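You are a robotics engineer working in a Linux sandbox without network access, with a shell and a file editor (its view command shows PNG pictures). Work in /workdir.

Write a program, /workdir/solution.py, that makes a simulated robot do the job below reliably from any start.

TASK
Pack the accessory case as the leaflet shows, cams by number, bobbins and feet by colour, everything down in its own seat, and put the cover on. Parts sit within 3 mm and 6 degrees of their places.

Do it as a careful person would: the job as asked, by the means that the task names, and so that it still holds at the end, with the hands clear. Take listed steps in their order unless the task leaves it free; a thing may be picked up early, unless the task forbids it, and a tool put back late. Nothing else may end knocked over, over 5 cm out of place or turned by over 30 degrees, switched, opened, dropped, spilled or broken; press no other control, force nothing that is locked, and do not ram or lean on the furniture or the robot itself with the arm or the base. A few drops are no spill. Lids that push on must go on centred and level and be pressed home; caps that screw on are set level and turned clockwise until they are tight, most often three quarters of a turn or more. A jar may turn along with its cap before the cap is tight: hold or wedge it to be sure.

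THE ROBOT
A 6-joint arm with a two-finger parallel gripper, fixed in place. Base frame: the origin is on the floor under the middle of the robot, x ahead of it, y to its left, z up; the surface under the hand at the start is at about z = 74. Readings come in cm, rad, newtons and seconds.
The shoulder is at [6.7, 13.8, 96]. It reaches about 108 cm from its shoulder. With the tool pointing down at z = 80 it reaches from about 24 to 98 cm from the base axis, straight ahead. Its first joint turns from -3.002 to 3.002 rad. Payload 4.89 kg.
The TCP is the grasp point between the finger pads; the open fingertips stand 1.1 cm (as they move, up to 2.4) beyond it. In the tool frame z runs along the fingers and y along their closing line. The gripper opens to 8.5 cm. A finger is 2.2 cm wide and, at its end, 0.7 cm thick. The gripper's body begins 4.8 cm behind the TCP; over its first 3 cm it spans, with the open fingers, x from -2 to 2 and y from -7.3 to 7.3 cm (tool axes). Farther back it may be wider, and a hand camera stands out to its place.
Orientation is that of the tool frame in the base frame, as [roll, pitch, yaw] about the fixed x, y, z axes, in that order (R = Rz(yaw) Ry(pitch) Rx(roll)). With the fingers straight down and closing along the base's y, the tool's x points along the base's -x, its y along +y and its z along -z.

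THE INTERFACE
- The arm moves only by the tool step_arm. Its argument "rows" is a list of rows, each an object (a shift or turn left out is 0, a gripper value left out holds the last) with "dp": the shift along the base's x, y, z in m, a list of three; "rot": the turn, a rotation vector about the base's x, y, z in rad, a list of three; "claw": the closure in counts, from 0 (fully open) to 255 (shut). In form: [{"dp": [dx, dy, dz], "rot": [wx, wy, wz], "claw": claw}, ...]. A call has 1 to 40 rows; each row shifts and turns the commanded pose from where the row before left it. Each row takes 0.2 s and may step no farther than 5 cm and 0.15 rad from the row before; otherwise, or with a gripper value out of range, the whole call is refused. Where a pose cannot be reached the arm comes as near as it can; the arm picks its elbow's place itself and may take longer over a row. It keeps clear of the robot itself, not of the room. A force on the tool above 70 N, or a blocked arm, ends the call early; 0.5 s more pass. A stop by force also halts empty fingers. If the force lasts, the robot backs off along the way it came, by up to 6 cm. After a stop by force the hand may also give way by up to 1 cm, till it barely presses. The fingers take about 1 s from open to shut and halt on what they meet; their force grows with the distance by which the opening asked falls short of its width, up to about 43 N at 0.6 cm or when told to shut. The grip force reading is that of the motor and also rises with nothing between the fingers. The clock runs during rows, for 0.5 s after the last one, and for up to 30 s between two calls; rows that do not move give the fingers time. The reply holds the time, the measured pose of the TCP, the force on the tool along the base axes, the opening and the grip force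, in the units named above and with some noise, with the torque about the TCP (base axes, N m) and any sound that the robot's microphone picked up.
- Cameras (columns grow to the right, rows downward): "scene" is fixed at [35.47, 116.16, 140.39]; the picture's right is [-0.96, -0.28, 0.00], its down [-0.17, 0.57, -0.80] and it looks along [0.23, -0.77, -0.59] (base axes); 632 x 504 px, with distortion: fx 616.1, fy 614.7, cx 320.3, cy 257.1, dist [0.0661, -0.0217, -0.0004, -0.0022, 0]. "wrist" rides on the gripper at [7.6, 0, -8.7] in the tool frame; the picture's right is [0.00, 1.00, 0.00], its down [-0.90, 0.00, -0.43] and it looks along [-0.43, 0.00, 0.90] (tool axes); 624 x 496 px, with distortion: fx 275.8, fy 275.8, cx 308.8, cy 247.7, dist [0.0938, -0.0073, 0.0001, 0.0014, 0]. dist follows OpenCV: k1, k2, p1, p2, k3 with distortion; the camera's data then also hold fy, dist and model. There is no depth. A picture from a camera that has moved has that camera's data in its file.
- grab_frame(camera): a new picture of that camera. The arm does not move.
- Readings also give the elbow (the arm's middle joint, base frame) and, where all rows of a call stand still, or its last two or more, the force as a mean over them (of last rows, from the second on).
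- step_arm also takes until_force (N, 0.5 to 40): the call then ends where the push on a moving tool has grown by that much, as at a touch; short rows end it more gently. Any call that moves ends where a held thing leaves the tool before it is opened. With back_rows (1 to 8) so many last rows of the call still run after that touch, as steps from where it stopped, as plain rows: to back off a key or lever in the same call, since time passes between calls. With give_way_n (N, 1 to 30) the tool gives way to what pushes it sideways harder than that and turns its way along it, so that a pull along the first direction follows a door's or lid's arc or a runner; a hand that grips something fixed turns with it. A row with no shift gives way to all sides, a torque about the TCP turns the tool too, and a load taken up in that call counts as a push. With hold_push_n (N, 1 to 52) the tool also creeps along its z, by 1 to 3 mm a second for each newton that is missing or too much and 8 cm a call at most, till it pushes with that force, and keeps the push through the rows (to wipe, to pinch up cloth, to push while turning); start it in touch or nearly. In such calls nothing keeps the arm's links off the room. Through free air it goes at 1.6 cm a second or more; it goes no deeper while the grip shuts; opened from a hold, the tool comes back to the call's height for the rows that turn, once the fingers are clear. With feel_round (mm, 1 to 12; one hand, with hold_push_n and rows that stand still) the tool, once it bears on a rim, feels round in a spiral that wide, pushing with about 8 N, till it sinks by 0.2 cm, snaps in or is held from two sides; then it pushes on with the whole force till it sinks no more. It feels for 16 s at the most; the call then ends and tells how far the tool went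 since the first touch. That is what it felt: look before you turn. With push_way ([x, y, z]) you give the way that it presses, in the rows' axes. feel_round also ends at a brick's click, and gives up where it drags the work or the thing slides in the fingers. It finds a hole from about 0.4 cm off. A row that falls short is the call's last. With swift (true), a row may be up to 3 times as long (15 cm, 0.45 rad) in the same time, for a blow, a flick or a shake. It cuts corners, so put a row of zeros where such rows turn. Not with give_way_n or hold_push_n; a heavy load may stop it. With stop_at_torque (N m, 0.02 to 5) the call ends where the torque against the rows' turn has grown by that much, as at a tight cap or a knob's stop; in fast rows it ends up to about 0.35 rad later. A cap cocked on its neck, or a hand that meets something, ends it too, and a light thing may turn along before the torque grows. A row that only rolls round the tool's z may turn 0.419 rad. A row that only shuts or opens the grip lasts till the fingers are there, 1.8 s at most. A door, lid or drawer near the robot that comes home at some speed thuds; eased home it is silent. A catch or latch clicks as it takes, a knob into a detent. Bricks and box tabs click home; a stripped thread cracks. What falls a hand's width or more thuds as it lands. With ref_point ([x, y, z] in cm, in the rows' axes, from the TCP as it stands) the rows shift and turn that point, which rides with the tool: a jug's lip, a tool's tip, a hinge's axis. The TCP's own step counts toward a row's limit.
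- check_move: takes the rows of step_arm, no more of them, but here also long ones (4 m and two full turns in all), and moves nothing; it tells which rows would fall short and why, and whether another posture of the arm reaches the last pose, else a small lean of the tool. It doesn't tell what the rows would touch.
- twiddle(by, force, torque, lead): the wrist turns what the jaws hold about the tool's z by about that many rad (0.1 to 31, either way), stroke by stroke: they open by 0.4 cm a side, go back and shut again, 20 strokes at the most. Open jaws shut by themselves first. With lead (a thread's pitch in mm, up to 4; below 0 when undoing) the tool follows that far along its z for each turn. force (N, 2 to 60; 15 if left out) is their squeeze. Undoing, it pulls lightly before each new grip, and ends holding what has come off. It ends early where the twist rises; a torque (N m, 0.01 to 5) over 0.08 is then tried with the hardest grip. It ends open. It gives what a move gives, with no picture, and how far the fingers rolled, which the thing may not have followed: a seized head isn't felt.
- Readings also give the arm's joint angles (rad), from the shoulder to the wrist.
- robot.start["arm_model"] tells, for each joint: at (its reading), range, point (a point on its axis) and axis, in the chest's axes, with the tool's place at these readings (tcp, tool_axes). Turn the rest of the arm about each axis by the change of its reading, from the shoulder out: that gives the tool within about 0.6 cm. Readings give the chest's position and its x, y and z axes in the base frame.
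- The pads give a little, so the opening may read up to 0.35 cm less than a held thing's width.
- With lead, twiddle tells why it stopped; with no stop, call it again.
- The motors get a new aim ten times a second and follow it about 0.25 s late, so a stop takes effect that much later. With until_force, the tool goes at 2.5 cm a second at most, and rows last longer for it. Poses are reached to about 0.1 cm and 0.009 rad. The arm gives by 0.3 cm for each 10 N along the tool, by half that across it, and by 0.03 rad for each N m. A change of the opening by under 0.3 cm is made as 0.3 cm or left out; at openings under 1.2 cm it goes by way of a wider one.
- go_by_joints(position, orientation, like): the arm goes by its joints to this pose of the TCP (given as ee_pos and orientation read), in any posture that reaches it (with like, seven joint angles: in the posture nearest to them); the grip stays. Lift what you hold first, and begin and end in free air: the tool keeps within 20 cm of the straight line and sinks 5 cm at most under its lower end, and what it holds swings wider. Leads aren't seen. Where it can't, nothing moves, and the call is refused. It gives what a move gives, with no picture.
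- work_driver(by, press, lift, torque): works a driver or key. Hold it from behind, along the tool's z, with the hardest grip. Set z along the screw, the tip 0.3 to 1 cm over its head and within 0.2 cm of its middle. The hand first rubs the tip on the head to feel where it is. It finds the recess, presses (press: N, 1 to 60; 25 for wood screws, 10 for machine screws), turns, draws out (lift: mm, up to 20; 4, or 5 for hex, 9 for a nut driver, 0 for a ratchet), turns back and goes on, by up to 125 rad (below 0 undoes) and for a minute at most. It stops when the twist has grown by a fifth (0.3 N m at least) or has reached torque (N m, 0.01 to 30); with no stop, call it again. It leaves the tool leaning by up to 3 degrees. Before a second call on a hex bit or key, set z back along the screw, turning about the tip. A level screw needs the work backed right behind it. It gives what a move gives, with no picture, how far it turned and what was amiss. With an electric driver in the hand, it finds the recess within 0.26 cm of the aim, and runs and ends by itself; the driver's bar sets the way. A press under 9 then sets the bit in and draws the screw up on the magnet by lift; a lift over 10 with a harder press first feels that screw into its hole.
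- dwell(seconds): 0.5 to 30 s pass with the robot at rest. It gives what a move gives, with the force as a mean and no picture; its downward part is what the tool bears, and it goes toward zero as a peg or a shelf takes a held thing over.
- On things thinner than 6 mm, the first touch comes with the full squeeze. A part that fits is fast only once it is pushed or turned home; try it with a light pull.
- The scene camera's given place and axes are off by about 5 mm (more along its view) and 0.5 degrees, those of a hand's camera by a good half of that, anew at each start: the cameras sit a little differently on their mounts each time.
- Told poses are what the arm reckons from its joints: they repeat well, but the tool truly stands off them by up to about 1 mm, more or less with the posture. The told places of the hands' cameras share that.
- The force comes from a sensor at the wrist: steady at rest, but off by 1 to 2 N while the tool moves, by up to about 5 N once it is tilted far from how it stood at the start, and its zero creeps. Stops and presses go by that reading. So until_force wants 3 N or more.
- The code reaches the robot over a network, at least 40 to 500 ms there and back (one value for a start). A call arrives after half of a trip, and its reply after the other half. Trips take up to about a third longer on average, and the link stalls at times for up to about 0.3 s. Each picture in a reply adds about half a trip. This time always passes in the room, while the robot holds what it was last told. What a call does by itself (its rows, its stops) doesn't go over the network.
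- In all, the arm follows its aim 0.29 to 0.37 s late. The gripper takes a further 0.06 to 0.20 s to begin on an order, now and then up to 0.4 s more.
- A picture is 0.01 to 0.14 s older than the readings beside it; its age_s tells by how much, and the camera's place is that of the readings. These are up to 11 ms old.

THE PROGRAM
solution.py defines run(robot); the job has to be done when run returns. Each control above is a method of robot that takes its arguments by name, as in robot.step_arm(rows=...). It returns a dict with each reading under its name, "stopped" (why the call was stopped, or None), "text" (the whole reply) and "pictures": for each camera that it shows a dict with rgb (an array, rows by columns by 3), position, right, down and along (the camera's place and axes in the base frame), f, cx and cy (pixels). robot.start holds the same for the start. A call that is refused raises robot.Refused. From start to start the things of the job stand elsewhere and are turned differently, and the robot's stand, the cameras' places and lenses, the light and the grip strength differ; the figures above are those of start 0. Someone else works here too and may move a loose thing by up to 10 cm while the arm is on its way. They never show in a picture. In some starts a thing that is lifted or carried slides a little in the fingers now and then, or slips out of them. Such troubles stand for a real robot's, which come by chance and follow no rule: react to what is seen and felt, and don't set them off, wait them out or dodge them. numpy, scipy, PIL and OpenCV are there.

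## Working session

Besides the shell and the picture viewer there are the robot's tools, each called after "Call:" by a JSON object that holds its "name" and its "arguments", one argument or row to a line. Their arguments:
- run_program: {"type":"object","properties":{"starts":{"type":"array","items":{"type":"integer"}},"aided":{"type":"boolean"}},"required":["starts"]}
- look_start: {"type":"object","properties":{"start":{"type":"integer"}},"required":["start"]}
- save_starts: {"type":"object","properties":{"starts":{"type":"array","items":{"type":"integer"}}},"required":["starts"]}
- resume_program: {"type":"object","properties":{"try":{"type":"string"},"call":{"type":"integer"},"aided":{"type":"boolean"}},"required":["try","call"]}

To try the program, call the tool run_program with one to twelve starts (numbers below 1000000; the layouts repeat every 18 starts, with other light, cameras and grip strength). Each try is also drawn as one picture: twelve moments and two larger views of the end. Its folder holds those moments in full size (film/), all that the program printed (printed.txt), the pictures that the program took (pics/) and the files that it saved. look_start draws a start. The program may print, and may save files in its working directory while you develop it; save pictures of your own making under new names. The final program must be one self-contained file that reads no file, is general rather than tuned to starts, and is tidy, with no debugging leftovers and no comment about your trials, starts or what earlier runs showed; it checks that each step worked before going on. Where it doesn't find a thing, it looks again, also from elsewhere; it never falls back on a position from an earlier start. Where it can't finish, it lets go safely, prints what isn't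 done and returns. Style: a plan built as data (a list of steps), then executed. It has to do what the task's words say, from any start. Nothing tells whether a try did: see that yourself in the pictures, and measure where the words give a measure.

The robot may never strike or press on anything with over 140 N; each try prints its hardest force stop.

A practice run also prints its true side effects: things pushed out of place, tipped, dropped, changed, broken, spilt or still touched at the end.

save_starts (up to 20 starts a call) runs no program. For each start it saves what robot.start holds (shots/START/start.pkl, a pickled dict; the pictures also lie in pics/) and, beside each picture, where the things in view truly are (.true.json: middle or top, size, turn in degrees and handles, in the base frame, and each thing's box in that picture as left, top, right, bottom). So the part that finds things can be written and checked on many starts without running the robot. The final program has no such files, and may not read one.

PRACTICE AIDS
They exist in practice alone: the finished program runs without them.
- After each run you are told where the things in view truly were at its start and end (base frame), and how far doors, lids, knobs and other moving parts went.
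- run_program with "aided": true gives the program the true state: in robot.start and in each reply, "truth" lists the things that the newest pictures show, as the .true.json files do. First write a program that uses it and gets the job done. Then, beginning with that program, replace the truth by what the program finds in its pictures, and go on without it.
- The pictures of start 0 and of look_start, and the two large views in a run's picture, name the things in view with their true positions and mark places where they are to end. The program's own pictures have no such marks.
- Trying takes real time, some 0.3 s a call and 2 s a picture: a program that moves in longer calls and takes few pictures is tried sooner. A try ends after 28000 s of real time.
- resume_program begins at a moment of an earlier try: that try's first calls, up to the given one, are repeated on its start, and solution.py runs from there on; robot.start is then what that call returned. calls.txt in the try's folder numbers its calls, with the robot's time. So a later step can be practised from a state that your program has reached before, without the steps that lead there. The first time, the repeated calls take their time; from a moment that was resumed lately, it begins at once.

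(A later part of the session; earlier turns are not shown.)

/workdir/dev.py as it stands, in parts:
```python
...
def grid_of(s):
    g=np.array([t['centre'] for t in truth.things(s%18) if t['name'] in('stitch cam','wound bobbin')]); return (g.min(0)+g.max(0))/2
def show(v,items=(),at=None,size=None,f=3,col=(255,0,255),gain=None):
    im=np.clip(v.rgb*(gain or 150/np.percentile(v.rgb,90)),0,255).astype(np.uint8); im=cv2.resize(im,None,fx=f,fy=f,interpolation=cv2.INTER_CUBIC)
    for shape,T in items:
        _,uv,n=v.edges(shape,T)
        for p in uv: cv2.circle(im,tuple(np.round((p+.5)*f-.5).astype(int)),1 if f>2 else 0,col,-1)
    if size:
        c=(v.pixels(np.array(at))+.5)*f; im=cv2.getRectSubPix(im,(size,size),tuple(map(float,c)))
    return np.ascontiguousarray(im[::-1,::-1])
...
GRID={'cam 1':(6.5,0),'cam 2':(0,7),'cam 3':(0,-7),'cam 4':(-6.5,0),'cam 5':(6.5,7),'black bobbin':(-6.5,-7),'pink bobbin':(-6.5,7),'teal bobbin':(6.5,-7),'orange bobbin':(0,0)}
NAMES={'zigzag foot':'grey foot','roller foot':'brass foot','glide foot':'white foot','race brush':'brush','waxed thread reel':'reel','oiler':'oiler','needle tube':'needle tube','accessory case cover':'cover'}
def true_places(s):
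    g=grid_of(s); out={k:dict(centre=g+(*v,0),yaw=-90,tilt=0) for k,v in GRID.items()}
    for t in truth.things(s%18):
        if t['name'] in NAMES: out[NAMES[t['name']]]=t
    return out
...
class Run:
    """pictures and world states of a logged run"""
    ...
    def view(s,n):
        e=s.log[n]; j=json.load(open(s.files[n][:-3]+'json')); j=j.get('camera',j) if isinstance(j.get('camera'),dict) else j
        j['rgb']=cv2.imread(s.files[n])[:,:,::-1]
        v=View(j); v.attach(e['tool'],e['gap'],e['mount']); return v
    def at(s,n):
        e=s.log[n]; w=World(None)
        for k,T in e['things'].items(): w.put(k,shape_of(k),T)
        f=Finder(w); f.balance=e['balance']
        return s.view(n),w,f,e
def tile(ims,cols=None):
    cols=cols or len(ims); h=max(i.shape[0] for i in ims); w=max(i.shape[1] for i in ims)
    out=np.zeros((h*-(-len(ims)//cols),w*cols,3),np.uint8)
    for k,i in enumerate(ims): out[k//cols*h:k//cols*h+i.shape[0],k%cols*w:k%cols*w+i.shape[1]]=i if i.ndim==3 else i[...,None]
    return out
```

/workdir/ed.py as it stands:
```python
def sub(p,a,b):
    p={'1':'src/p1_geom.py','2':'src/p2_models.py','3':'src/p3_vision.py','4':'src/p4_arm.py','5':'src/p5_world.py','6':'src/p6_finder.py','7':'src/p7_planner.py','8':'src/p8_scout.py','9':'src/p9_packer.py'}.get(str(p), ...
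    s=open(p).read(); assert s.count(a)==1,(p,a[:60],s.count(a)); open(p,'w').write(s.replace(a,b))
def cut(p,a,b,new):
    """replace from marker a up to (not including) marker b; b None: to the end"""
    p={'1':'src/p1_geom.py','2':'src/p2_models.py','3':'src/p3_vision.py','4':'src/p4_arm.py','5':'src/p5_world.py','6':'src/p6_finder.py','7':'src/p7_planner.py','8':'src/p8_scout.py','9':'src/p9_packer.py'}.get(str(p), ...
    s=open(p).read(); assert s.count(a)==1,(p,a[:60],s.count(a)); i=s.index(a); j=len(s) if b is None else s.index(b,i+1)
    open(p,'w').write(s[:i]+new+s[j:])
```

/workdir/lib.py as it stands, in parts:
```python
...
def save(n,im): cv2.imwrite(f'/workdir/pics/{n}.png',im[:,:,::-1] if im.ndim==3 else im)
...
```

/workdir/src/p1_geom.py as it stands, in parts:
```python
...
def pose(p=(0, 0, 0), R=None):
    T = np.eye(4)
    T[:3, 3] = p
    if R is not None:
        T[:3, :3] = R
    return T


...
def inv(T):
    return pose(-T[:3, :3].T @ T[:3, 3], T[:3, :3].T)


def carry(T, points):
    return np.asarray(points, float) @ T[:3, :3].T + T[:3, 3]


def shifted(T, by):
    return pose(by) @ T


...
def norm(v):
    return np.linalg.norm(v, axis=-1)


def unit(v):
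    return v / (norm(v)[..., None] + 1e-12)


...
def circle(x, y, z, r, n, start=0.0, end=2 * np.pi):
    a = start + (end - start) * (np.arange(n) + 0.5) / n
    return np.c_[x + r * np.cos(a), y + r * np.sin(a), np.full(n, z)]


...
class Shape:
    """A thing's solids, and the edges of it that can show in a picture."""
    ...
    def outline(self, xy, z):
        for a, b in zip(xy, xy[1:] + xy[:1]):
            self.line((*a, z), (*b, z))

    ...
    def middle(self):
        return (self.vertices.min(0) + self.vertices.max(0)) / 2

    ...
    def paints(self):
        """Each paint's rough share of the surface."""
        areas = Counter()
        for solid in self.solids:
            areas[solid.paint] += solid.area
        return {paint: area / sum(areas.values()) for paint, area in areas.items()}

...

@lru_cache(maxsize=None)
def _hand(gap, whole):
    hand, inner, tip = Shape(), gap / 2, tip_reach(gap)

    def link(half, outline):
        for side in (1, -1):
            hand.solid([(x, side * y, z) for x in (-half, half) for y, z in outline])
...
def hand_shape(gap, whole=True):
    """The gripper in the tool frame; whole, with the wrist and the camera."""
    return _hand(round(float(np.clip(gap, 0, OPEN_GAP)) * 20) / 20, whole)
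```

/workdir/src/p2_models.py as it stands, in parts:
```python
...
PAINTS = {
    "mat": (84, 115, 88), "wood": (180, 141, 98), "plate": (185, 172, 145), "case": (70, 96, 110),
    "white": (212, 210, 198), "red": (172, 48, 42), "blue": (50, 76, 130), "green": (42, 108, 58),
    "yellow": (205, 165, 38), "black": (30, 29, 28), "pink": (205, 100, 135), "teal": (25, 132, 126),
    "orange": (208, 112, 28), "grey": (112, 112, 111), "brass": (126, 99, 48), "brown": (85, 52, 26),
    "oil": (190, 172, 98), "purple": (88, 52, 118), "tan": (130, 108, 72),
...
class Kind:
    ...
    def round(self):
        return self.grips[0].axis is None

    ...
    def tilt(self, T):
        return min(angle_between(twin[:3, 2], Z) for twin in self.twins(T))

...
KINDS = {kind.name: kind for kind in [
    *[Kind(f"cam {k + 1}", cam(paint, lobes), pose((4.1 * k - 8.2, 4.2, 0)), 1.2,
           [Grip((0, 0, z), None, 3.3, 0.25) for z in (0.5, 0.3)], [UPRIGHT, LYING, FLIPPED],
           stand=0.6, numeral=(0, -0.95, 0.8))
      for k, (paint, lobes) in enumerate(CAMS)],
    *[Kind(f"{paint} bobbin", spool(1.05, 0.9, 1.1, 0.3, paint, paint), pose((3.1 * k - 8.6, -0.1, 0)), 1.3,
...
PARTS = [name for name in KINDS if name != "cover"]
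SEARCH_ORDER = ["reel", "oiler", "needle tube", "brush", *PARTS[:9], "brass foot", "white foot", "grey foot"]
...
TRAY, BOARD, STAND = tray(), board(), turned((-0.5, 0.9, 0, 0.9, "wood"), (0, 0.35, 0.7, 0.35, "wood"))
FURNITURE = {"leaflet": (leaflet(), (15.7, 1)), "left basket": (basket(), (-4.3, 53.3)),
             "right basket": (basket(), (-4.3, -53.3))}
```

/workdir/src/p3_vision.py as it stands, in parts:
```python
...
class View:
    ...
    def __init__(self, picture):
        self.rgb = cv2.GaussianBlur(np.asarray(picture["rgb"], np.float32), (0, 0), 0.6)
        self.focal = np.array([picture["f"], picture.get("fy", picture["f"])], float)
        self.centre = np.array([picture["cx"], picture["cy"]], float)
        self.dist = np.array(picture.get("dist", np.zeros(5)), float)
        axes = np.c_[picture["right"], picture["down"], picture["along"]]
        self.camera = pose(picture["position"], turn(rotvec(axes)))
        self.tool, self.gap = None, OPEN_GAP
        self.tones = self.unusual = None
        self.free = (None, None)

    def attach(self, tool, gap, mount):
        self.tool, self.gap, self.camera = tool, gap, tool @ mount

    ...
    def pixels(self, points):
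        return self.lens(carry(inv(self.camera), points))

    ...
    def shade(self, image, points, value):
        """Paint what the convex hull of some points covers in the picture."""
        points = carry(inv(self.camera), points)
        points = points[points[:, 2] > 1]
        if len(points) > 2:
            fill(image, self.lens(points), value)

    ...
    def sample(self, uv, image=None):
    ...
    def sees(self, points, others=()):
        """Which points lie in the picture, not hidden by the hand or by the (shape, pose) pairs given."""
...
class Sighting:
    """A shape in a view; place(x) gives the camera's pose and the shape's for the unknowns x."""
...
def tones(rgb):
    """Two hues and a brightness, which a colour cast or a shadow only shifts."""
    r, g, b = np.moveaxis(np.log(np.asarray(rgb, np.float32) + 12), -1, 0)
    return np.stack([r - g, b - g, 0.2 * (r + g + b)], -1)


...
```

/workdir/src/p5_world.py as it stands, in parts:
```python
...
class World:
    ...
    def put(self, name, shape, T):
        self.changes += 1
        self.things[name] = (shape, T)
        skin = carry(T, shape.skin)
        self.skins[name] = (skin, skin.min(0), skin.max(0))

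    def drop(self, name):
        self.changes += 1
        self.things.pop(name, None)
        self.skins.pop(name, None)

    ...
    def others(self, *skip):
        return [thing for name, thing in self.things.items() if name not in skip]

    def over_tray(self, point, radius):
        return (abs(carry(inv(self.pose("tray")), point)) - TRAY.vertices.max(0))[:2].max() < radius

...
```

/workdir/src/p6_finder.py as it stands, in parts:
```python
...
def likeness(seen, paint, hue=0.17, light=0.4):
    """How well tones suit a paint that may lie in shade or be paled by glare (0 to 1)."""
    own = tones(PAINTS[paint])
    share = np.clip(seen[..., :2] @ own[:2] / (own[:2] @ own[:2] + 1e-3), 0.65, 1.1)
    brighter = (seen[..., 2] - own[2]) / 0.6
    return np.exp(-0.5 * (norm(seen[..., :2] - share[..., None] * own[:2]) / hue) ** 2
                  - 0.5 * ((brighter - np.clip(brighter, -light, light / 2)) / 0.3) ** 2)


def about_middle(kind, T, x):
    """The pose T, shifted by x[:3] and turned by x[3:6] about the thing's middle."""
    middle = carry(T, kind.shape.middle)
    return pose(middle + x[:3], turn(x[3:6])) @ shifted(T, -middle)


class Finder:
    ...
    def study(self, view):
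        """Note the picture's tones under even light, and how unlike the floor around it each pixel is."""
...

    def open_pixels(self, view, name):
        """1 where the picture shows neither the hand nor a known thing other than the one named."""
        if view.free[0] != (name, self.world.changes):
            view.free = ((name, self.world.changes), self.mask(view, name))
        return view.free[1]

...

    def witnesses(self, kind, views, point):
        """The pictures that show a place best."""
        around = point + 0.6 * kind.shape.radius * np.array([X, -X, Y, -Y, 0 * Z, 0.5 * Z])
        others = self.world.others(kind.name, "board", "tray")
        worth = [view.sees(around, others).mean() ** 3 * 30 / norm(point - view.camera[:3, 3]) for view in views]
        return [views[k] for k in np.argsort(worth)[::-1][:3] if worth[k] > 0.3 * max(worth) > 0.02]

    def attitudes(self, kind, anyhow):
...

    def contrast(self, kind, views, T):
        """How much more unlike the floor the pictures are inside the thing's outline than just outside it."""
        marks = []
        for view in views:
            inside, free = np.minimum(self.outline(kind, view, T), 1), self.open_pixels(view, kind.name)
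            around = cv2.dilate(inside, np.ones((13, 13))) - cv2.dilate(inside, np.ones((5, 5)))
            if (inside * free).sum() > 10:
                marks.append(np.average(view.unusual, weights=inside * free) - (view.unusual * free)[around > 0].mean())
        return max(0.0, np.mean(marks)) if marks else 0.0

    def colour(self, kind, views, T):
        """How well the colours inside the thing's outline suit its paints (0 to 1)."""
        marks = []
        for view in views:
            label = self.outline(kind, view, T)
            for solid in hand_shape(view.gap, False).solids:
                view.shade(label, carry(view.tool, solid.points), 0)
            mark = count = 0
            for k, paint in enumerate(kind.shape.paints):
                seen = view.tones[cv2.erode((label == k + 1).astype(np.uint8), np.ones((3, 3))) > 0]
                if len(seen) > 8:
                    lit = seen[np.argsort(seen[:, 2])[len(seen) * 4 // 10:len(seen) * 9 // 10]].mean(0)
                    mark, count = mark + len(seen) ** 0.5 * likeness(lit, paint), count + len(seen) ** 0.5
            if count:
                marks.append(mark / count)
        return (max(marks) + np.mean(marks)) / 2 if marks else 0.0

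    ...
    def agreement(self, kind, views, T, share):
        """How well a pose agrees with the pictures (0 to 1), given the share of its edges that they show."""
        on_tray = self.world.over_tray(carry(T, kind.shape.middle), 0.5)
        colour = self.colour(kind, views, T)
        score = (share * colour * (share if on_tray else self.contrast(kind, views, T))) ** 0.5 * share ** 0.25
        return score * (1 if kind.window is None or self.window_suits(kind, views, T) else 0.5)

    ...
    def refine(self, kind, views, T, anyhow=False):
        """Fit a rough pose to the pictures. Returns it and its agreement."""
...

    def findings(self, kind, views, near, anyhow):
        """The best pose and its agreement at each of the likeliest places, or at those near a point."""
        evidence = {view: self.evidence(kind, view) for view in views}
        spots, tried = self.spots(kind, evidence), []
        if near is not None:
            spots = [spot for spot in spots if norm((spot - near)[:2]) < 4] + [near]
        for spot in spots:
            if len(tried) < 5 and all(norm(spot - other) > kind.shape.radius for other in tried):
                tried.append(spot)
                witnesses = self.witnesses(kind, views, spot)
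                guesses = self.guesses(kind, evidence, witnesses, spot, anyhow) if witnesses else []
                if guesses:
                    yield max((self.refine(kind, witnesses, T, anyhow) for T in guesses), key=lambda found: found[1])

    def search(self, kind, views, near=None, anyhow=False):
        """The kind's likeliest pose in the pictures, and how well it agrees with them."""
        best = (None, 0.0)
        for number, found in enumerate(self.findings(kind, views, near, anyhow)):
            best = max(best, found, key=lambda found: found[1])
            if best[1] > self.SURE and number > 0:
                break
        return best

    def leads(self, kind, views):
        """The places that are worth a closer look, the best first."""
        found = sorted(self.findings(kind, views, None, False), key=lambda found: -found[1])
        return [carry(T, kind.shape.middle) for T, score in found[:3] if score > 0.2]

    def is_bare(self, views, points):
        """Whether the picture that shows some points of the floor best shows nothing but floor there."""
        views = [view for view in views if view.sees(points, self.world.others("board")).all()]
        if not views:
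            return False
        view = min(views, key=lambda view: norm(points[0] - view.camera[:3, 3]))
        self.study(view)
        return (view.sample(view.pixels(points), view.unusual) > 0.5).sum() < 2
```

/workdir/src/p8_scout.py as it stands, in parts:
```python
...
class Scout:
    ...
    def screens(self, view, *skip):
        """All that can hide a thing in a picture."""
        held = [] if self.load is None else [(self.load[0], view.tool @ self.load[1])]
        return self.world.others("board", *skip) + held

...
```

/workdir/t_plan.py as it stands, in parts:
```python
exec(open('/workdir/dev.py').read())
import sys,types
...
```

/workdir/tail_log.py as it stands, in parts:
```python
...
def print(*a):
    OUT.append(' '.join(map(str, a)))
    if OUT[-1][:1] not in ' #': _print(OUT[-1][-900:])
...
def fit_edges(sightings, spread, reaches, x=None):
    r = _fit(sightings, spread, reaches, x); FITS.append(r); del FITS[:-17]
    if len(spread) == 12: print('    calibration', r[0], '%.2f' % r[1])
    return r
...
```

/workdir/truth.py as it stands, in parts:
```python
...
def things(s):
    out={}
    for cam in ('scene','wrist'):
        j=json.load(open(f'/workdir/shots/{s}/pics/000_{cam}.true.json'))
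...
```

View /workdir/pics/t.png

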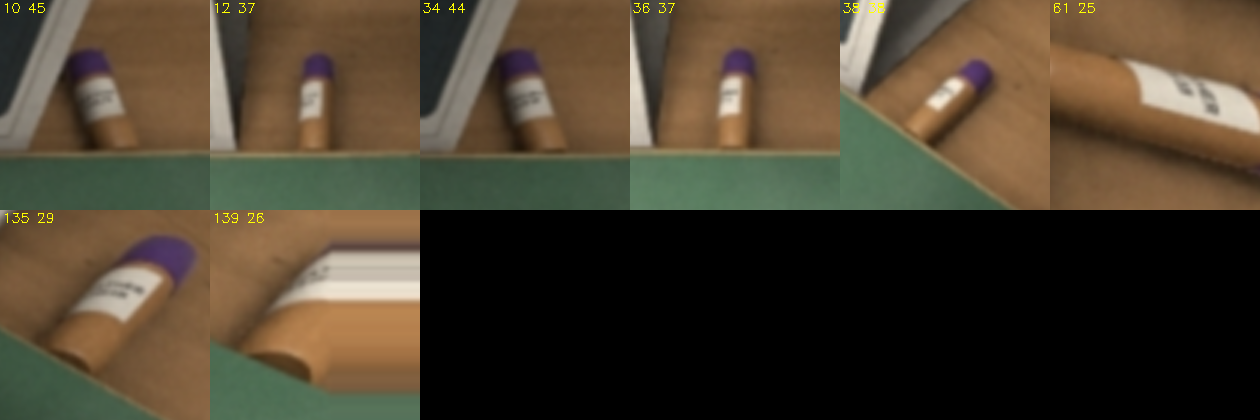

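```bash
cd /workdir && cat > /tmp/t.py <<'EOF'
exec(open('/workdir/dev.py').read())
k=KINDS['needle tube']; ims=[]
for name,s in (('017_start7',7),('017_start17',17),('017_start4',4),('017_start1',1)):
    R=Run(name); got=0
    ns=[n for n in R.log if 'needle tube' in R.log[n]['things']]
    T=R.log[ns[0]]['things']['needle tube']; c=carry(T,k.shape.middle)
    cand=sorted([n for n in R.log if n<=ns[-1] and (n<ns[0] or np.allclose(R.log[n]['things'].get('needle tube',T*0),T,atol=.5))],key=lambda n:norm(c-(R.log[n]['tool']@R.log[n]['mount'])[:3,3]))
    for n in cand:
        v=R.view(n)
        if v.sees(c[None]+np.array([[0,0,-2.4],[0,0,2.4]])).all():
            v.rgb=v.rgb*R.log[ns[0]]['balance'].astype(np.float32)
            im=show(v,at=c,size=240,f=3,gain=1); cv2.putText(im,'%d %.0f'%(n,norm(c-v.camera[:3,3])),(2,12),0,.45,(255,255,0)); ims.append(im); got+=1
            d=unit((v.camera[:3,3]-c)*(1,1,0))*.7
            print(name,n,[v.sample(v.pixels(carry(T,[(0,0,z)])+d))[0].round().astype(int).tolist() for z in (.4,1.0,1.7,3.2,4.2)])
            if got==3: break
R=Run('017_start6'); v=R.view(135); v.rgb=v.rgb*R.log[135]['balance'].astype(np.float32); c=np.array([98,9.5,74.7]); uv=v.pixels(c)
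im=show(v,at=c,size=240,f=3,gain=1); ims.append(im); print([im[y,x].tolist() for x,y in ((95,150),(80,170),(125,115),(160,65),(200,180),(40,60))])
lib.save('t',tile(ims,5))
EOF
python /tmp/t.py
```

```text
017_start7 163 [[15, 18, 10], [18, 19, 10], [21, 19, 8], [34, 24, 8], [19, 13, 25]]
017_start7 473 [[36, 39, 24], [52, 48, 28], [66, 55, 30], [83, 62, 33], [47, 33, 61]]
017_start7 25 [[38, 40, 26], [46, 46, 30], [52, 48, 30], [71, 55, 31], [33, 25, 45]]
017_start17 453 [[44, 27, 10], [54, 34, 15], [82, 72, 61], [51, 35, 22], [30, 18, 30]]
017_start17 449 [[71, 48, 25], [77, 54, 32], [78, 63, 50], [60, 42, 28], [35, 19, 34]]
017_start17 38 [[26, 17, 7], [26, 16, 4], [38, 24, 10], [47, 31, 13], [29, 15, 30]]
017_start4 300 [[48, 52, 37], [55, 56, 41], [60, 60, 44], [65, 64, 48], [42, 39, 50]]
017_start4 73 [[26, 30, 20], [31, 32, 21], [38, 34, 23], [50, 37, 21], [17, 13, 27]]
017_start4 455 [[41, 40, 23], [55, 48, 30], [71, 56, 32], [81, 59, 33], [49, 35, 68]]
017_start1 321 [[43, 41, 24], [54, 47, 27], [62, 51, 28], [68, 51, 27], [38, 28, 48]]
017_start1 317 [[69, 68, 47], [81, 74, 48], [94, 78, 48], [101, 77, 45], [57, 40, 74]]
017_start1 298 [[28, 20, 7], [36, 26, 10], [43, 33, 13], [58, 44, 19], [37, 27, 40]]
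[[152, 108, 68], [94, 92, 68], [205, 190, 171], [91, 61, 75], [141, 105, 70], [115, 84, 56]]
```

View /workdir/pics/t.png

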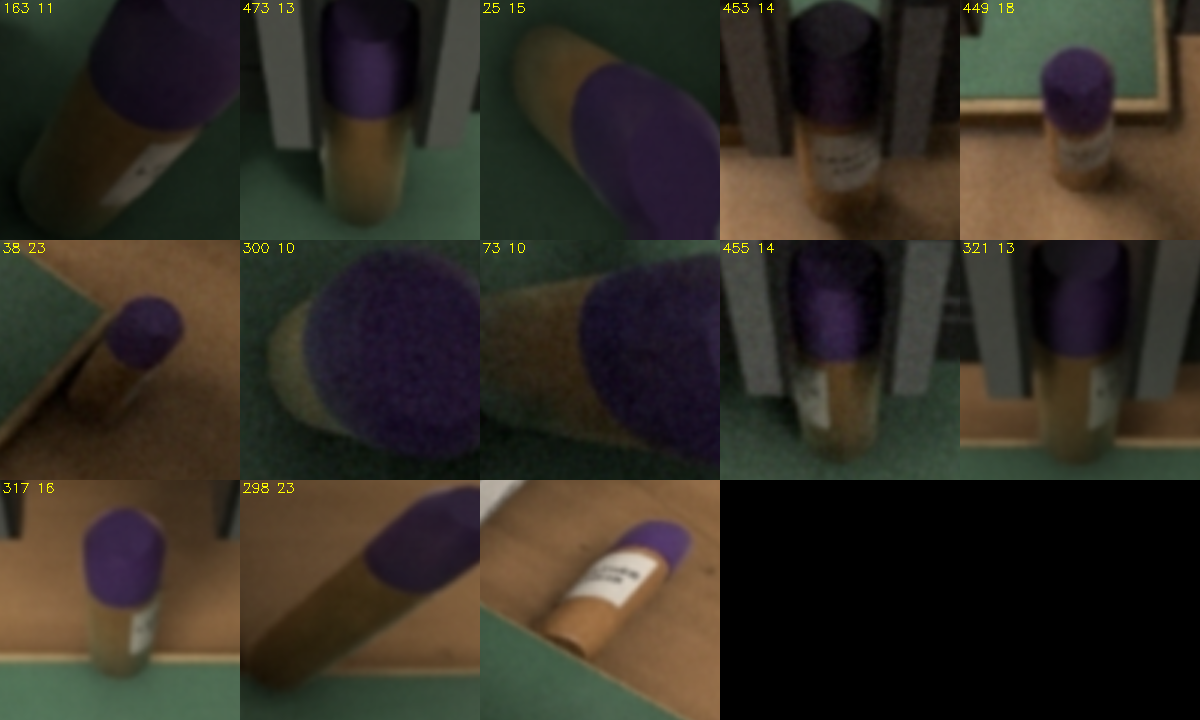

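```bash
cd /workdir && python - <<'EOF'
from ed import *
cut(6,'    def open_pixels','    def witnesses','''    def open_pixels(self, view, name, paint=None):
        """1 where the picture shows neither the hand nor another known thing; with a paint, none that resembles it."""
        key = (name, paint, self.world.changes)
        if key not in view.masks:
            view.masks = {old: mask for old, mask in view.masks.items() if old[::2] == key[::2]}
            view.masks[key] = self.mask(view, name, paint)
        return view.masks[key]

    def mask(self, view, name, paint):
        mask = np.ones(view.rgb.shape[:2], np.uint8)
        for value, solid in enumerate(TRAY.solids[:2]):
            view.shade(mask, carry(self.world.pose("tray"), solid.points), value)
        for solid in hand_shape(view.gap, False).solids:
            view.shade(mask, carry(view.tool, solid.points), 0)
        for other, (shape, T) in self.world.things.items():
            if other in FURNITURE or other == "cover":
                view.shade(mask, carry(T, shape.skin), 0)
            elif other not in (name, "board"):
                for solid in shape.solids:
                    if solid.paint not in ("plate", "case") and (paint is None or resembles(solid.paint, paint)):
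                        view.shade(mask, carry(T, solid.points), 0)
        return cv2.erode(mask, np.ones((7, 7)))

    def evidence(self, kind, view):
        """For each of the kind's paints: up to 1 where a pixel shows it, down to -1 where it shows an unlike floor."""
        self.study(view)
        maps = []
        for paint in kind.shape.paints:
            like = likeness(view.tones, paint, 0.22, 0.8)
            maps.append(self.open_pixels(view, kind.name, paint)
                        * (view.unusual * (1.2 * like - 0.2) - (1 - view.unusual) * (1 - 0.85 * like ** 2)))
        return np.stack(maps, -1).astype(np.float32)

    def spots(self, kind, evidence):
        """Places where the kind's colours show, the strongest first; a colour that the floor has counts little."""
        found, board = [], self.world.pose("board")
        for view, maps in evidence.items():
            size = 0.45 * kind.shape.radius * view.focal[0] / (view.camera[2, 3] - board[2, 3])
            shown = np.atleast_3d(cv2.GaussianBlur(np.maximum(maps, 0), (0, 0), size))
            against = np.atleast_3d(cv2.blur(np.maximum(-maps, 0), (int(8 * size),) * 2))
            weights = np.sqrt(list(kind.shape.paints.values())) * (against + 0.1) ** 2
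            strength = np.exp(np.average(np.log(shown + 0.005), -1, weights))
            peaks = (strength == ndimage.maximum_filter(strength, 15)) & (strength > 0.025)
            for v, u in np.argwhere(peaks):
                ray = view.ray((u, v))
                reach = (board[2, 3] + 0.7 * kind.shape.middle[2] - view.camera[2, 3]) / min(ray[2], -0.01)
                spot = view.camera[:3, 3] + reach * ray
                x, y, _ = carry(inv(board), spot)
                if reach < 55 and -50 < x < 32 and abs(y) < 60:
                    found.append((strength[v, u], spot))
        return [spot for _, spot in sorted(found, key=lambda item: -item[0])]

''')
sub(6,'''def about_middle''','''@lru_cache(maxsize=None)
def resembles(one, other):
    return max(likeness(tones(PAINTS[a]), b, 0.22, 1.2) for a, b in ((one, other), (other, one))) > 0.15


def about_middle''')
sub(3,"        self.free = (None, None)\n","        self.masks = {}\n")
cut(6,'    def contrast','    def colour','''    def contrast(self, kind, views, T):
        """How much more unlike the floor the pictures are inside the thing's outline than just outside it."""
        marks = []
        for view in views:
            label, free = self.outline(kind, view, T), self.open_pixels(view, kind.name)
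            inside = np.minimum(label, 1)
            around = (cv2.dilate(inside, np.ones((13, 13))) - cv2.dilate(inside, np.ones((5, 5)))) > 0
            if (inside * free).sum() > 10 and around.any():
                floor = np.median(view.tones[around], 0)
                telling = np.array([0] + [1.1 - likeness(floor, paint, 0.22, 0.8) for paint in kind.shape.paints])
                marks.append(np.average(view.unusual, weights=telling[label] * free)
                             - (view.unusual * free)[around].mean())
        return max(0.0, np.mean(marks)) if marks else 0.0

''')
cut(6,'    def findings','    def is_bare','''    def findings(self, kind, views, near, anyhow):
        """The likeliest places, or those near a point, each with the best pose there and its agreement."""
        evidence = {view: self.evidence(kind, view) for view in views}
        spots, tried = self.spots(kind, evidence), []
        if near is not None:
            spots = [spot for spot in spots if norm((spot - near)[:2]) < 4] + [near]
        for spot in spots:
            if len(tried) < 5 and all(norm(spot - other) > kind.shape.radius for other in tried):
                tried.append(spot)
                witnesses = self.witnesses(kind, views, spot)
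                guesses = self.guesses(kind, evidence, witnesses, spot, anyhow) if witnesses else []
                if guesses:
                    yield max((self.refine(kind, witnesses, T, anyhow) for T in guesses), key=lambda found: found[1])

    def search(self, kind, views, near=None, anyhow=False):
        """The kind's likeliest pose in the pictures, and how well it agrees with them."""
        best = (None, 0.0)
        for number, found in enumerate(self.findings(kind, views, near, anyhow)):
            best = max(best, found, key=lambda found: found[1])
            if best[1] > self.SURE and number > 0:
                break
        return best

    def leads(self, kind, views):
        """The places that are worth a closer look, the best first; the one with the strongest colours always is."""
        found = [(max(score, 0.21 * (number == 0)), carry(T, kind.shape.middle))
                 for number, (T, score) in enumerate(self.findings(kind, views, None, False))]
        return [point for score, point in sorted(found, key=lambda item: -item[0])[:3] if score > 0.2]

''')
EOF
cat > t_find.py <<'EOF'
exec(open('/workdir/dev.py').read())
for name in sys.argv[1:]:
    s=int(name.split('start')[1]); R=Run(name); ns=list(R.log); tp=true_places(s)
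    _,w,f,e=R.at(ns[11]); 
    for n in PARTS: w.drop(n)
    vs=[]
    for n in ns[:11]:
        v=R.view(n); v.attach(v.tool,v.gap,e['mount']); vs.append(v)
    off=w.pose('tray')[:3,3]-grid_of(s%18)-(0,23.5,.6); out=[]; t0=time.time()
    for n in SEARCH_ORDER:
        k=KINDS[n]; P,sc=f.search(k,vs)
        if P is None: out.append(n+' NONE'); continue
        c=carry(P,k.shape.middle); err=norm(c-off-tp[n]['centre']) if n in tp else -1
        w.put('x',k.shape,P); P2,s2=f.search(k,vs); w.drop('x')
        out.append('%s %.2f/%.2f%s%s'%(n.split()[0][:3]+n[-1],sc,s2,' ERR %.1f'%err if err>.45 else '',' T%.0f/%.0f'%(np.degrees(k.tilt(P)),tp[n]['tilt']) if n in tp and (k.tilt(P)>.1 or tp[n]['tilt']) else ''))
        if sc>f.LIKELY: w.put(n,k.shape,P)
    print(name,'%.0fs'%(time.time()-t0),', '.join(out))
EOF
(python t_find.py 017_start6 017_start1 017_start17 > /tmp/a.txt 2>&1 & python t_find.py 017_start4 017_start7 017_start8 > /tmp/b.txt 2>&1; wait; cat /tmp/a.txt /tmp/b.txt); for s in 6 1 17 4 7 8; do grep -m16 search runs/017_start$s/trace.txt | grep -o '[a-z0-9] 0\.[0-9][0-9] ' | tr '\n' ' '; echo; done
```

```text
017_start6 39s reel 0.84/0.00, oilr 0.71/0.32, neee 0.39/0.22 ERR 1.1 T90/90, bruh 0.63/0.06, cam1 0.89/0.28, cam2 0.82/0.00, cam3 0.63/0.00 T180/0, cam4 0.68/0.00 T180/0, cam5 0.87/0.00, blan 0.60/0.29, pinn 0.83/0.00, tean 0.53/0.00, oran 0.74/0.23, brat 0.68/0.39, whit 0.74/0.44, gret 0.69/0.21
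017_start1 38s reel 0.83/0.00, oilr 0.74/0.19, neee 0.73/0.16, bruh 0.67/0.05, cam1 0.88/0.35 T180/0, cam2 0.77/0.00, cam3 0.78/0.00 T180/0, cam4 0.67/0.00 T180/0, cam5 0.85/0.00, blan 0.76/0.00, pinn 0.82/0.00, tean 0.85/0.00, oran 0.76/0.00, brat 0.66/0.37, whit 0.73/0.33, gret 0.56/0.18 T99/99
017_start17 44s reel 0.82/0.00, oilr 0.70/0.31, neee 0.64/0.27, bruh 0.62/0.14, cam1 0.82/0.27, cam2 0.69/0.00, cam3 0.67/0.00 T180/0, cam4 0.70/0.02, cam5 0.79/0.00 T180/0, blan 0.75/0.34, pinn 0.81/0.00, tean 0.78/0.00, oran 0.65/0.16, brat 0.42/0.23 ERR 41.0 T0/99, whit 0.72/0.43, gret 0.67/0.00
017_start4 45s reel 0.84/0.12, oilr 0.61/0.27 T90/89, neee 0.67/0.25, bruh 0.63/0.00, cam1 0.86/0.33 T180/0, cam2 0.75/0.00, cam3 0.67/0.00, cam4 0.64/0.00 T180/0, cam5 0.83/0.00, blan 0.76/0.35, pinn 0.85/0.00, tean 0.78/0.00, oran 0.73/0.00, brat 0.57/0.37, whit 0.71/0.41, gret 0.57/0.26
017_start7 41s reel 0.87/0.00, oilr 0.71/0.31, neee 0.56/0.31, bruh 0.64/0.05, cam1 0.89/0.35, cam2 0.76/0.00, cam3 0.81/0.00 T180/0, cam4 0.73/0.00, cam5 0.82/0.12, blan 0.81/0.00, pinn 0.87/0.00, tean 0.88/0.00, oran 0.74/0.23, brat 0.70/0.37, whit 0.78/0.31, gret 0.59/0.00 T94/93
017_start8 40s reel 0.87/0.00, oilr 0.53/0.13, neee 0.67/0.20, bruh 0.54/0.30 T90/90, cam1 0.88/0.41, cam2 0.82/0.00, cam3 0.59/0.00 T180/0, cam4 0.71/0.00, cam5 0.83/0.00, blan 0.72/0.00, pinn 0.83/0.00, tean 0.59/0.00, oran 0.77/0.23, brass foot NONE, whit 0.76/0.34, gret 0.60/0.09
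l 0.84  r 0.71  e 0.08  h 0.62  1 0.89  2 0.82  3 0.63  4 0.68  5 0.87  n 0.60  n 0.83  n 0.53  n 0.74  t 0.68  t 0.74  t 0.69  
l 0.83  r 0.74  e 0.65  h 0.67  1 0.88  2 0.77  3 0.78  4 0.67  5 0.85  n 0.76  n 0.82  n 0.85  n 0.76  t 0.65  t 0.73  t 0.56  
l 0.82  r 0.70  e 0.57  h 0.62  1 0.82  2 0.69  3 0.66  4 0.70  5 0.79  n 0.75  n 0.81  n 0.78  n 0.65  t 0.42  t 0.72  t 0.67  
l 0.84  r 0.60  e 0.67  h 0.63  1 0.86  2 0.75  3 0.67  4 0.63  5 0.83  n 0.76  n 0.85  n 0.78  n 0.73  t 0.57  t 0.74  t 0.57  
l 0.87  r 0.72  e 0.55  h 0.64  1 0.89  2 0.76  3 0.81  4 0.73  5 0.82  n 0.81  n 0.87  n 0.88  n 0.74  t 0.70  t 0.78  t 0.59  
l 0.85  r 0.53  e 0.67  h 0.54  1 0.88  2 0.82  3 0.59  4 0.71  5 0.83  n 0.72  n 0.83  n 0.59  n 0.77  t 0.50  t 0.76  t 0.60  
```

```bash
cd /workdir && cat > /tmp/t.py <<'EOF'
exec(open('/workdir/dev.py').read())
ims=[]
for name,n0 in (('017_start8','brass foot'),('017_start17','brass foot'),('017_start6','needle tube')):
    s=int(name.split('start')[1]); R=Run(name); ns=list(R.log); tp=true_places(s)
    _,w,f,e=R.at(ns[11]); k=KINDS[n0]; w.drop(n0)
    vs=[]
    for n in ns[:11]:
        v=R.view(n); v.attach(v.tool,v.gap,e['mount']); vs.append(v)
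    c=np.array(tp[n0]['centre']); print(name,tp[n0])
    ev={v:f.evidence(k,v) for v in vs}; sp=f.spots(k,ev); print([np.round(norm(p-c),1) for p in sp[:8]])
    W=f.witnesses(k,vs,c); G=f.guesses(k,ev,W,c,False)
    fits=[f.refine(k,W,T) for T in G]; print([(round(sc,2),carry(T,k.shape.middle)-c,round(np.degrees(k.tilt(T)))) for T,sc in fits])
    for v in (W+W+W)[:2]:
        ims.append(show(v,[(k.shape,max(fits,key=lambda f:f[1])[0])] if fits else [],at=c,size=200,f=4))
        u=np.clip(ev[v]*127+128,0,255).astype(np.uint8); u=np.dstack([u[...,0],u[...,1],u[...,1]*0+128]); u=cv2.resize(u,None,fx=4,fy=4)
        ims.append(np.ascontiguousarray(cv2.getRectSubPix(u,(200,200),tuple(map(float,(v.pixels(c)+.5)*4)))[::-1,::-1]))
lib.save('t',tile(ims,4))
EOF
python /tmp/t.py
```

```text
017_start8 {'name': 'roller foot', 'centre': [44.5, 39.7, 75.2], 'size': [1.6, 3.1, 2.4], 'yaw': 1.0, 'tilt': 0, 'foot_top_z': [74.0, 76.4], 'box': [403, 127, 438, 144]}
[np.float64(39.5), np.float64(35.2), np.float64(15.8), np.float64(17.0), np.float64(32.8), np.float64(45.6), np.float64(18.4), np.float64(45.2)]
[(np.float64(0.48), array([-0.06, -0.16, -0.03]), 0), (np.float64(0.39), array([ 0.09,  0.24, -0.81]), 135), (np.float64(0.29), array([ 0.34,  0.02, -0.81]), 135), (np.float64(0.28), array([-0.66, -0.01, -0.59]), 99), (np.float64(0.27), array([-0.05, -0.2 , -0.03]), 0)]
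017_start17 {'name': 'roller foot', 'centre': [52.6, 21.5, 74.6], 'size': [1.6, 3.1, 2.4], 'yaw': -13.0, 'tilt': 99, 'foot_top_z': [73.7, 75.6], 'box': [344, 155, 371, 181]}
[np.float64(11.3), np.float64(40.6), np.float64(33.1), np.float64(12.5), np.float64(14.0), np.float64(41.0), np.float64(40.2), np.float64(40.4)]
[(np.float64(0.63), array([-0.05,  0.11,  0.06]), 99), (np.float64(0.39), array([0.06, 0.14, 0.06]), 99), (np.float64(0.29), array([ 0.8 , -0.01, -0.16]), 135), (np.float64(0.27), array([0.07, 0.11, 0.06]), 99), (np.float64(0.3), array([0.23, 0.13, 0.06]), 99)]
017_start6 {'name': 'needle tube', 'centre': [98.0, 9.5, 74.7], 'size': [1.5, 1.5, 5.0], 'yaw': -91.0, 'tilt': 90, 'foot_top_z': [73.7, 75.8], 'box': [234, 418, 242, 435]}
[np.float64(2.9), np.float64(2.4), np.float64(23.6), np.float64(14.0), np.float64(2.5), np.float64(26.6), np.float64(16.1), np.float64(15.1)]
[(np.float64(0.39), array([-0.03, -0.14,  0.13]), 90), (np.float64(0.39), array([0.28, 0.86, 0.13]), 90), (np.float64(0.06), array([-0.93,  3.9 ,  2.96]), 0), (np.float64(0.2), array([0.87, 2.11, 0.13]), 90), (np.float64(0.37), array([1.23, 1.74, 0.13]), 90)]
```

View /workdir/pics/t.png

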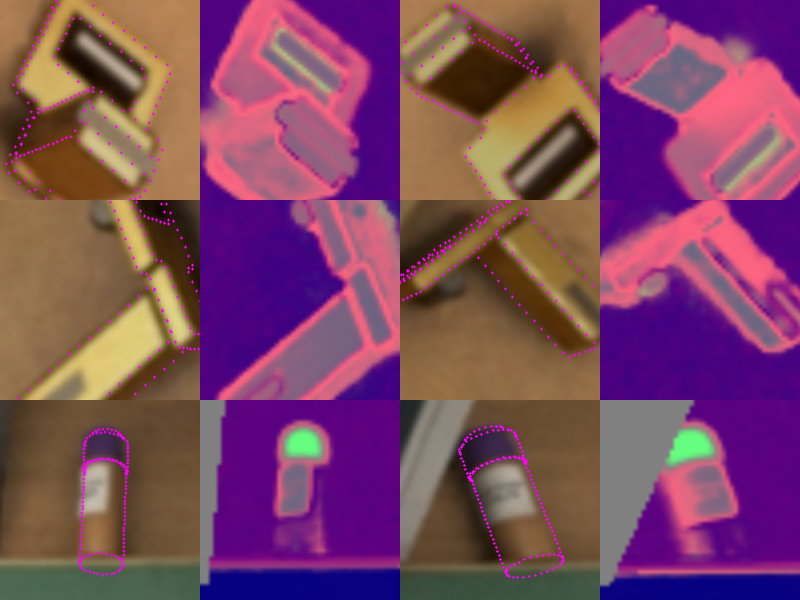

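```bash
cd /workdir && python - <<'EOF'
from ed import *
sub(6,"weights = np.sqrt(list(kind.shape.paints.values())) * (against + 0.1) ** 2","weights = list(kind.shape.paints.values()) * (against + 0.1) ** 2")
sub(6,'''    brighter = (seen[..., 2] - own[2]) / 0.6
''','''    brighter = (seen[..., 2] - own[2]) / 0.6
    gleam = light * (1.2 if paint == "brass" else 0.5)
''')
sub(6,"np.clip(brighter, -light, light / 2)","np.clip(brighter, -light, gleam)")
sub(5,'''    def over_tray(''','''    def screens(self, name):
        """What can hide a part: the other things, and the board and the tray's base from a little under their tops."""
        sunk = [(shape, shifted(self.pose(base), -0.3 * Z)) for base, shape in (("board", BOARD), ("tray", TRAY_BASE))]
        return self.others(name, "board", "tray") + sunk

    def over_tray(''')
sub(2,'''FURNITURE = {''','''TRAY_BASE = Shape()
TRAY_BASE.solids = TRAY.solids[:2]
FURNITURE = {''')
sub(6,'''        others = self.world.others(kind.name, "board", "tray")
        worth =''','''        others = self.world.others(kind.name, "board", "tray")
        worth  =''')
sub(6,'''        others = self.world.others(kind.name, "board", "tray")
        x, share, count = fit_edges([Sighting(view, kind.shape, lambda x, view=view: (view.camera, about_middle(kind, T, x)), others)
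                                     for view in views], spread, reaches)
''','''        sightings = [Sighting(view, kind.shape, lambda x, view=view: (view.camera, about_middle(kind, T, x)),
                              self.world.screens(kind.name)) for view in views]
        x, share, count = fit_edges(sightings, spread, reaches)
''')
sub(6,"worth  =","worth =")
sub(6,"enumerate(TRAY.solids[:2])","enumerate(TRAY_BASE.solids)")
EOF
cat > /tmp/t.py <<'EOF'
exec(open('/workdir/dev.py').read())
def ink_of(kind,view,T,z):
    x,y,_=kind.numeral
    rings=np.array([carry(T,circle(0,0,z,np.hypot(x,y)+dr,72)) for dr in (-.2,-.1,0,.1,.2)])
    seen=view.sees(rings.reshape(-1,3)).reshape(5,72)
    if seen.mean()<.95: return None
    light=np.log(view.sample(view.pixels(rings))[...,1]+12)
    ink=(seen*np.clip(abs(light-np.median(light[seen]))-.1,0,.5)).mean(0)
    s=ndimage.gaussian_filter1d(ink,3,mode='wrap'); p=s.argmax(); far=np.roll(s,-p)[14:-13]
    return s.max(),far.max()
for name in ('017_start6','017_start1','017_start17','017_start4','017_start7','017_start8'):
    R=Run(name); ns=list(R.log); th=R.log[ns[11]]['things']; print(name)
    for c in range(1,6):
        k=KINDS['cam %d'%c]; T=th[k.name]; out=[]
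        for n in ns[:40]:
            e=R.log[n]
            if n>ns[11] and not np.allclose(e['things'].get(k.name,T*0),T,atol=.5): break
            d=norm(T[:3,3]-(e['tool']@e['mount'])[:3,3])
            if d<40:
                v=R.view(n); v.attach(v.tool,v.gap,R.log[ns[11]]['mount']); r=ink_of(k,v,T,.8)
                if r: out.append((d,)+r)
        print('  ',c,' '.join('%.0f:%.2f/%.2f'%o for o in sorted(out)[::max(1,len(out)//7)]))
EOF
python /tmp/t.py
```

```text
017_start6
   1 14:0.37/0.14 19:0.08/0.01 31:0.08/0.00 31:0.07/0.00 32:0.05/0.00 36:0.09/0.00 38:0.09/0.00 38:0.06/0.00 39:0.06/0.00 39:0.10/0.00 39:0.05/0.00
   2 14:0.19/0.16 24:0.27/0.02 32:0.30/0.00 34:0.41/0.00 35:0.34/0.00 36:0.38/0.00 37:0.31/0.00 39:0.38/0.00
   3 14:0.23/0.09 14:0.21/0.00 19:0.24/0.00 19:0.13/0.00 30:0.19/0.00 30:0.26/0.00 30:0.21/0.00 34:0.33/0.00 35:0.35/0.00 35:0.34/0.01
   4 14:0.23/0.00 19:0.17/0.00 19:0.12/0.00 20:0.17/0.00 24:0.18/0.00 32:0.27/0.00 32:0.28/0.00 33:0.24/0.00 34:0.12/0.00 37:0.26/0.00 40:0.29/0.00
   5 15:0.16/0.09 22:0.10/0.00 28:0.16/0.00 33:0.11/0.00 34:0.11/0.00 35:0.06/0.00 39:0.16/0.00 40:0.10/0.00
017_start1
   1 13:0.37/0.29 18:0.09/0.06 31:0.05/0.00 36:0.08/0.00 38:0.07/0.00 39:0.03/0.00 40:0.03/0.00
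   2 13:0.13/0.12 18:0.34/0.16 24:0.32/0.00 30:0.36/0.00 33:0.29/0.00 34:0.42/0.00 34:0.35/0.00 36:0.40/0.00 38:0.39/0.00
   3 13:0.19/0.02 13:0.29/0.09 18:0.14/0.00 18:0.31/0.03 30:0.24/0.00 35:0.33/0.00
   4 13:0.23/0.01 13:0.28/0.11 18:0.11/0.00 18:0.22/0.03 22:0.14/0.00 32:0.24/0.00 39:0.22/0.00 40:0.27/0.00
   5 13:0.26/0.09 15:0.18/0.06 18:0.24/0.14 18:0.10/0.00 19:0.08/0.02 22:0.07/0.00 28:0.13/0.00 32:0.08/0.00 33:0.08/0.00 34:0.11/0.00 34:0.07/0.00 38:0.04/0.00 40:0.06/0.00
017_start17
   1 14:0.50/0.21 24:0.33/0.16 27:0.07/0.00 31:0.05/0.00 33:0.12/0.00 36:0.04/0.00 38:0.09/0.00 38:0.06/0.00
   2 14:0.25/0.20 21:0.36/0.02 27:0.37/0.00 33:0.32/0.00 33:0.27/0.00 34:0.42/0.00 34:0.35/0.00 36:0.39/0.01 38:0.39/0.00
   3 12:0.19/0.03 18:0.18/0.00 22:0.22/0.00 24:0.20/0.00 30:0.25/0.00 33:0.24/0.00 34:0.37/0.02
   4 12:0.20/0.01 18:0.14/0.00 21:0.12/0.00 30:0.31/0.00 32:0.27/0.00 32:0.28/0.00 36:0.28/0.00 39:0.11/0.00 39:0.29/0.00 39:0.28/0.00 39:0.30/0.00 40:0.28/0.00
   5 20:0.10/0.08 24:0.28/0.05 28:0.10/0.00 31:0.08/0.00 32:0.08/0.00 33:0.08/0.00 34:0.10/0.00 36:0.08/0.00 38:0.50/0.19
017_start4
   1 14:0.40/0.33 18:0.08/0.06 30:0.06/0.00 38:0.07/0.00 39:0.07/0.00
   2 13:0.16/0.16 18:0.32/0.32 24:0.27/0.01 31:0.37/0.00 33:0.31/0.00 35:0.43/0.00 35:0.35/0.00 36:0.40/0.00 39:0.42/0.00
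   3 13:0.19/0.00 13:0.30/0.20 18:0.13/0.00 18:0.30/0.09 30:0.24/0.00 35:0.36/0.04
   4 13:0.21/0.00 14:0.35/0.23 18:0.11/0.00 18:0.32/0.20 23:0.17/0.00 32:0.27/0.00
   5 13:0.36/0.05 18:0.21/0.11 19:0.11/0.08 19:0.07/0.05 27:0.14/0.00 32:0.08/0.00 35:0.03/0.00 39:0.07/0.00
017_start7
   1 13:0.35/0.27 18:0.09/0.06 31:0.06/0.00 35:0.09/0.00 38:0.09/0.00 38:0.06/0.00 39:0.02/0.00
   2 13:0.18/0.16 18:0.31/0.12 23:0.28/0.01 30:0.35/0.00 33:0.28/0.00 33:0.42/0.00 34:0.34/0.00 36:0.38/0.00 38:0.39/0.00
   3 12:0.19/0.00 13:0.17/0.17 17:0.12/0.00 18:0.29/0.08 30:0.21/0.00 35:0.35/0.00
   4 12:0.20/0.00 13:0.20/0.19 17:0.11/0.00 18:0.20/0.15 22:0.15/0.00 32:0.27/0.00 39:0.25/0.00 39:0.28/0.00 39:0.27/0.00
   5 13:0.32/0.10 15:0.18/0.05 18:0.19/0.09 18:0.11/0.00 19:0.09/0.04 22:0.11/0.00 27:0.14/0.00 31:0.08/0.00 33:0.08/0.00 34:0.03/0.00 34:0.10/0.00 38:0.09/0.00
017_start8
   1 14:0.41/0.24 19:0.09/0.08 31:0.06/0.00 35:0.09/0.00 38:0.09/0.00 38:0.06/0.00 39:0.02/0.00
   2 14:0.15/0.13 19:0.31/0.09 23:0.30/0.00 30:0.35/0.00 33:0.41/0.00 33:0.24/0.00 34:0.33/0.00 36:0.36/0.00 38:0.39/0.00
   3 14:0.12/0.00 14:0.19/0.16 19:0.08/0.00 19:0.28/0.09 30:0.15/0.00 34:0.38/0.00
   4 14:0.15/0.00 19:0.05/0.00 20:0.03/0.00 24:0.22/0.00 32:0.10/0.00 37:0.23/0.00 39:0.26/0.00
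   5 16:0.17/0.10 20:0.14/0.02 21:0.09/0.00 23:0.08/0.00 27:0.15/0.00 31:0.09/0.00 33:0.08/0.00 34:0.11/0.00 37:0.08/0.00
```

```bash
cd /workdir && python - <<'EOF'
import re
s=open('/tmp/t.py').read()
s=s.replace("ink=(seen*np.clip(abs(light-np.median(light[seen]))-.1,0,.5)).mean(0)","ink=(seen*np.clip(abs(light-ndimage.median_filter(light,(1,23),mode='wrap'))-.05,0,.5)).mean(0)")
open('/tmp/t.py','w').write(s)
EOF
python /tmp/t.py | grep -v '^   [23]' | cut -c1-150
```

```text
017_start6
   1 14:0.07/0.00 19:0.11/0.00 31:0.11/0.00 31:0.09/0.00 32:0.08/0.00 36:0.12/0.00 38:0.12/0.00 38:0.08/0.00 39:0.08/0.00 39:0.12/0.00 39:0.08/0.00
   4 14:0.23/0.00 19:0.18/0.00 19:0.15/0.00 20:0.20/0.00 24:0.22/0.00 32:0.29/0.00 32:0.30/0.00 33:0.27/0.00 34:0.15/0.00 37:0.29/0.00 40:0.30/0.00
   5 15:0.16/0.00 22:0.14/0.00 28:0.18/0.00 33:0.14/0.00 34:0.15/0.00 35:0.11/0.00 39:0.16/0.00 40:0.12/0.00
017_start1
   1 13:0.13/0.00 18:0.09/0.02 31:0.08/0.00 36:0.11/0.00 38:0.10/0.00 39:0.06/0.00 40:0.05/0.00
   4 13:0.22/0.00 13:0.07/0.00 18:0.14/0.00 18:0.21/0.01 22:0.18/0.00 32:0.25/0.00 39:0.23/0.00 40:0.29/0.00
   5 13:0.12/0.03 15:0.16/0.00 18:0.13/0.01 18:0.13/0.00 19:0.09/0.00 22:0.11/0.00 28:0.16/0.00 32:0.13/0.00 33:0.11/0.00 34:0.15/0.00 34:0.10/0.00 38
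017_start17
   1 14:0.15/0.02 24:0.14/0.00 27:0.10/0.00 31:0.08/0.00 33:0.08/0.00 36:0.07/0.00 38:0.12/0.00 38:0.08/0.00
   4 12:0.20/0.00 18:0.14/0.00 21:0.18/0.00 30:0.31/0.00 32:0.26/0.00 32:0.30/0.00 36:0.31/0.00 39:0.15/0.00 39:0.31/0.00 39:0.29/0.00 39:0.32/0.00 40
   5 20:0.12/0.01 24:0.13/0.00 28:0.13/0.00 31:0.13/0.00 32:0.12/0.00 33:0.11/0.00 34:0.13/0.00 36:0.10/0.00 38:0.09/0.05
017_start4
   1 14:0.12/0.01 18:0.10/0.01 30:0.09/0.00 38:0.08/0.00 39:0.10/0.00
   4 13:0.21/0.00 14:0.28/0.04 18:0.14/0.00 18:0.20/0.00 23:0.22/0.00 32:0.26/0.00
   5 13:0.09/0.04 18:0.12/0.01 19:0.17/0.00 19:0.07/0.00 27:0.17/0.00 32:0.11/0.00 35:0.08/0.00 39:0.10/0.00
017_start7
   1 13:0.09/0.00 18:0.10/0.00 31:0.09/0.00 35:0.12/0.00 38:0.12/0.00 38:0.08/0.00 39:0.05/0.00
   4 12:0.20/0.00 13:0.08/0.00 17:0.13/0.00 18:0.19/0.01 22:0.19/0.00 32:0.29/0.00 39:0.27/0.00 39:0.30/0.00 39:0.25/0.00
   5 13:0.10/0.03 15:0.17/0.00 18:0.14/0.01 18:0.14/0.00 19:0.10/0.00 22:0.14/0.00 27:0.17/0.00 31:0.14/0.00 33:0.12/0.00 34:0.09/0.00 34:0.14/0.00 38
017_start8
   1 14:0.09/0.00 19:0.11/0.01 31:0.08/0.00 35:0.11/0.00 38:0.11/0.00 38:0.08/0.00 39:0.05/0.00
   4 14:0.17/0.00 19:0.07/0.00 20:0.05/0.00 24:0.24/0.00 32:0.11/0.00 37:0.26/0.00 39:0.24/0.00
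   5 16:0.15/0.00 20:0.17/0.00 21:0.14/0.00 23:0.12/0.00 27:0.18/0.00 31:0.14/0.00 33:0.11/0.00 34:0.14/0.00 37:0.09/0.00
```

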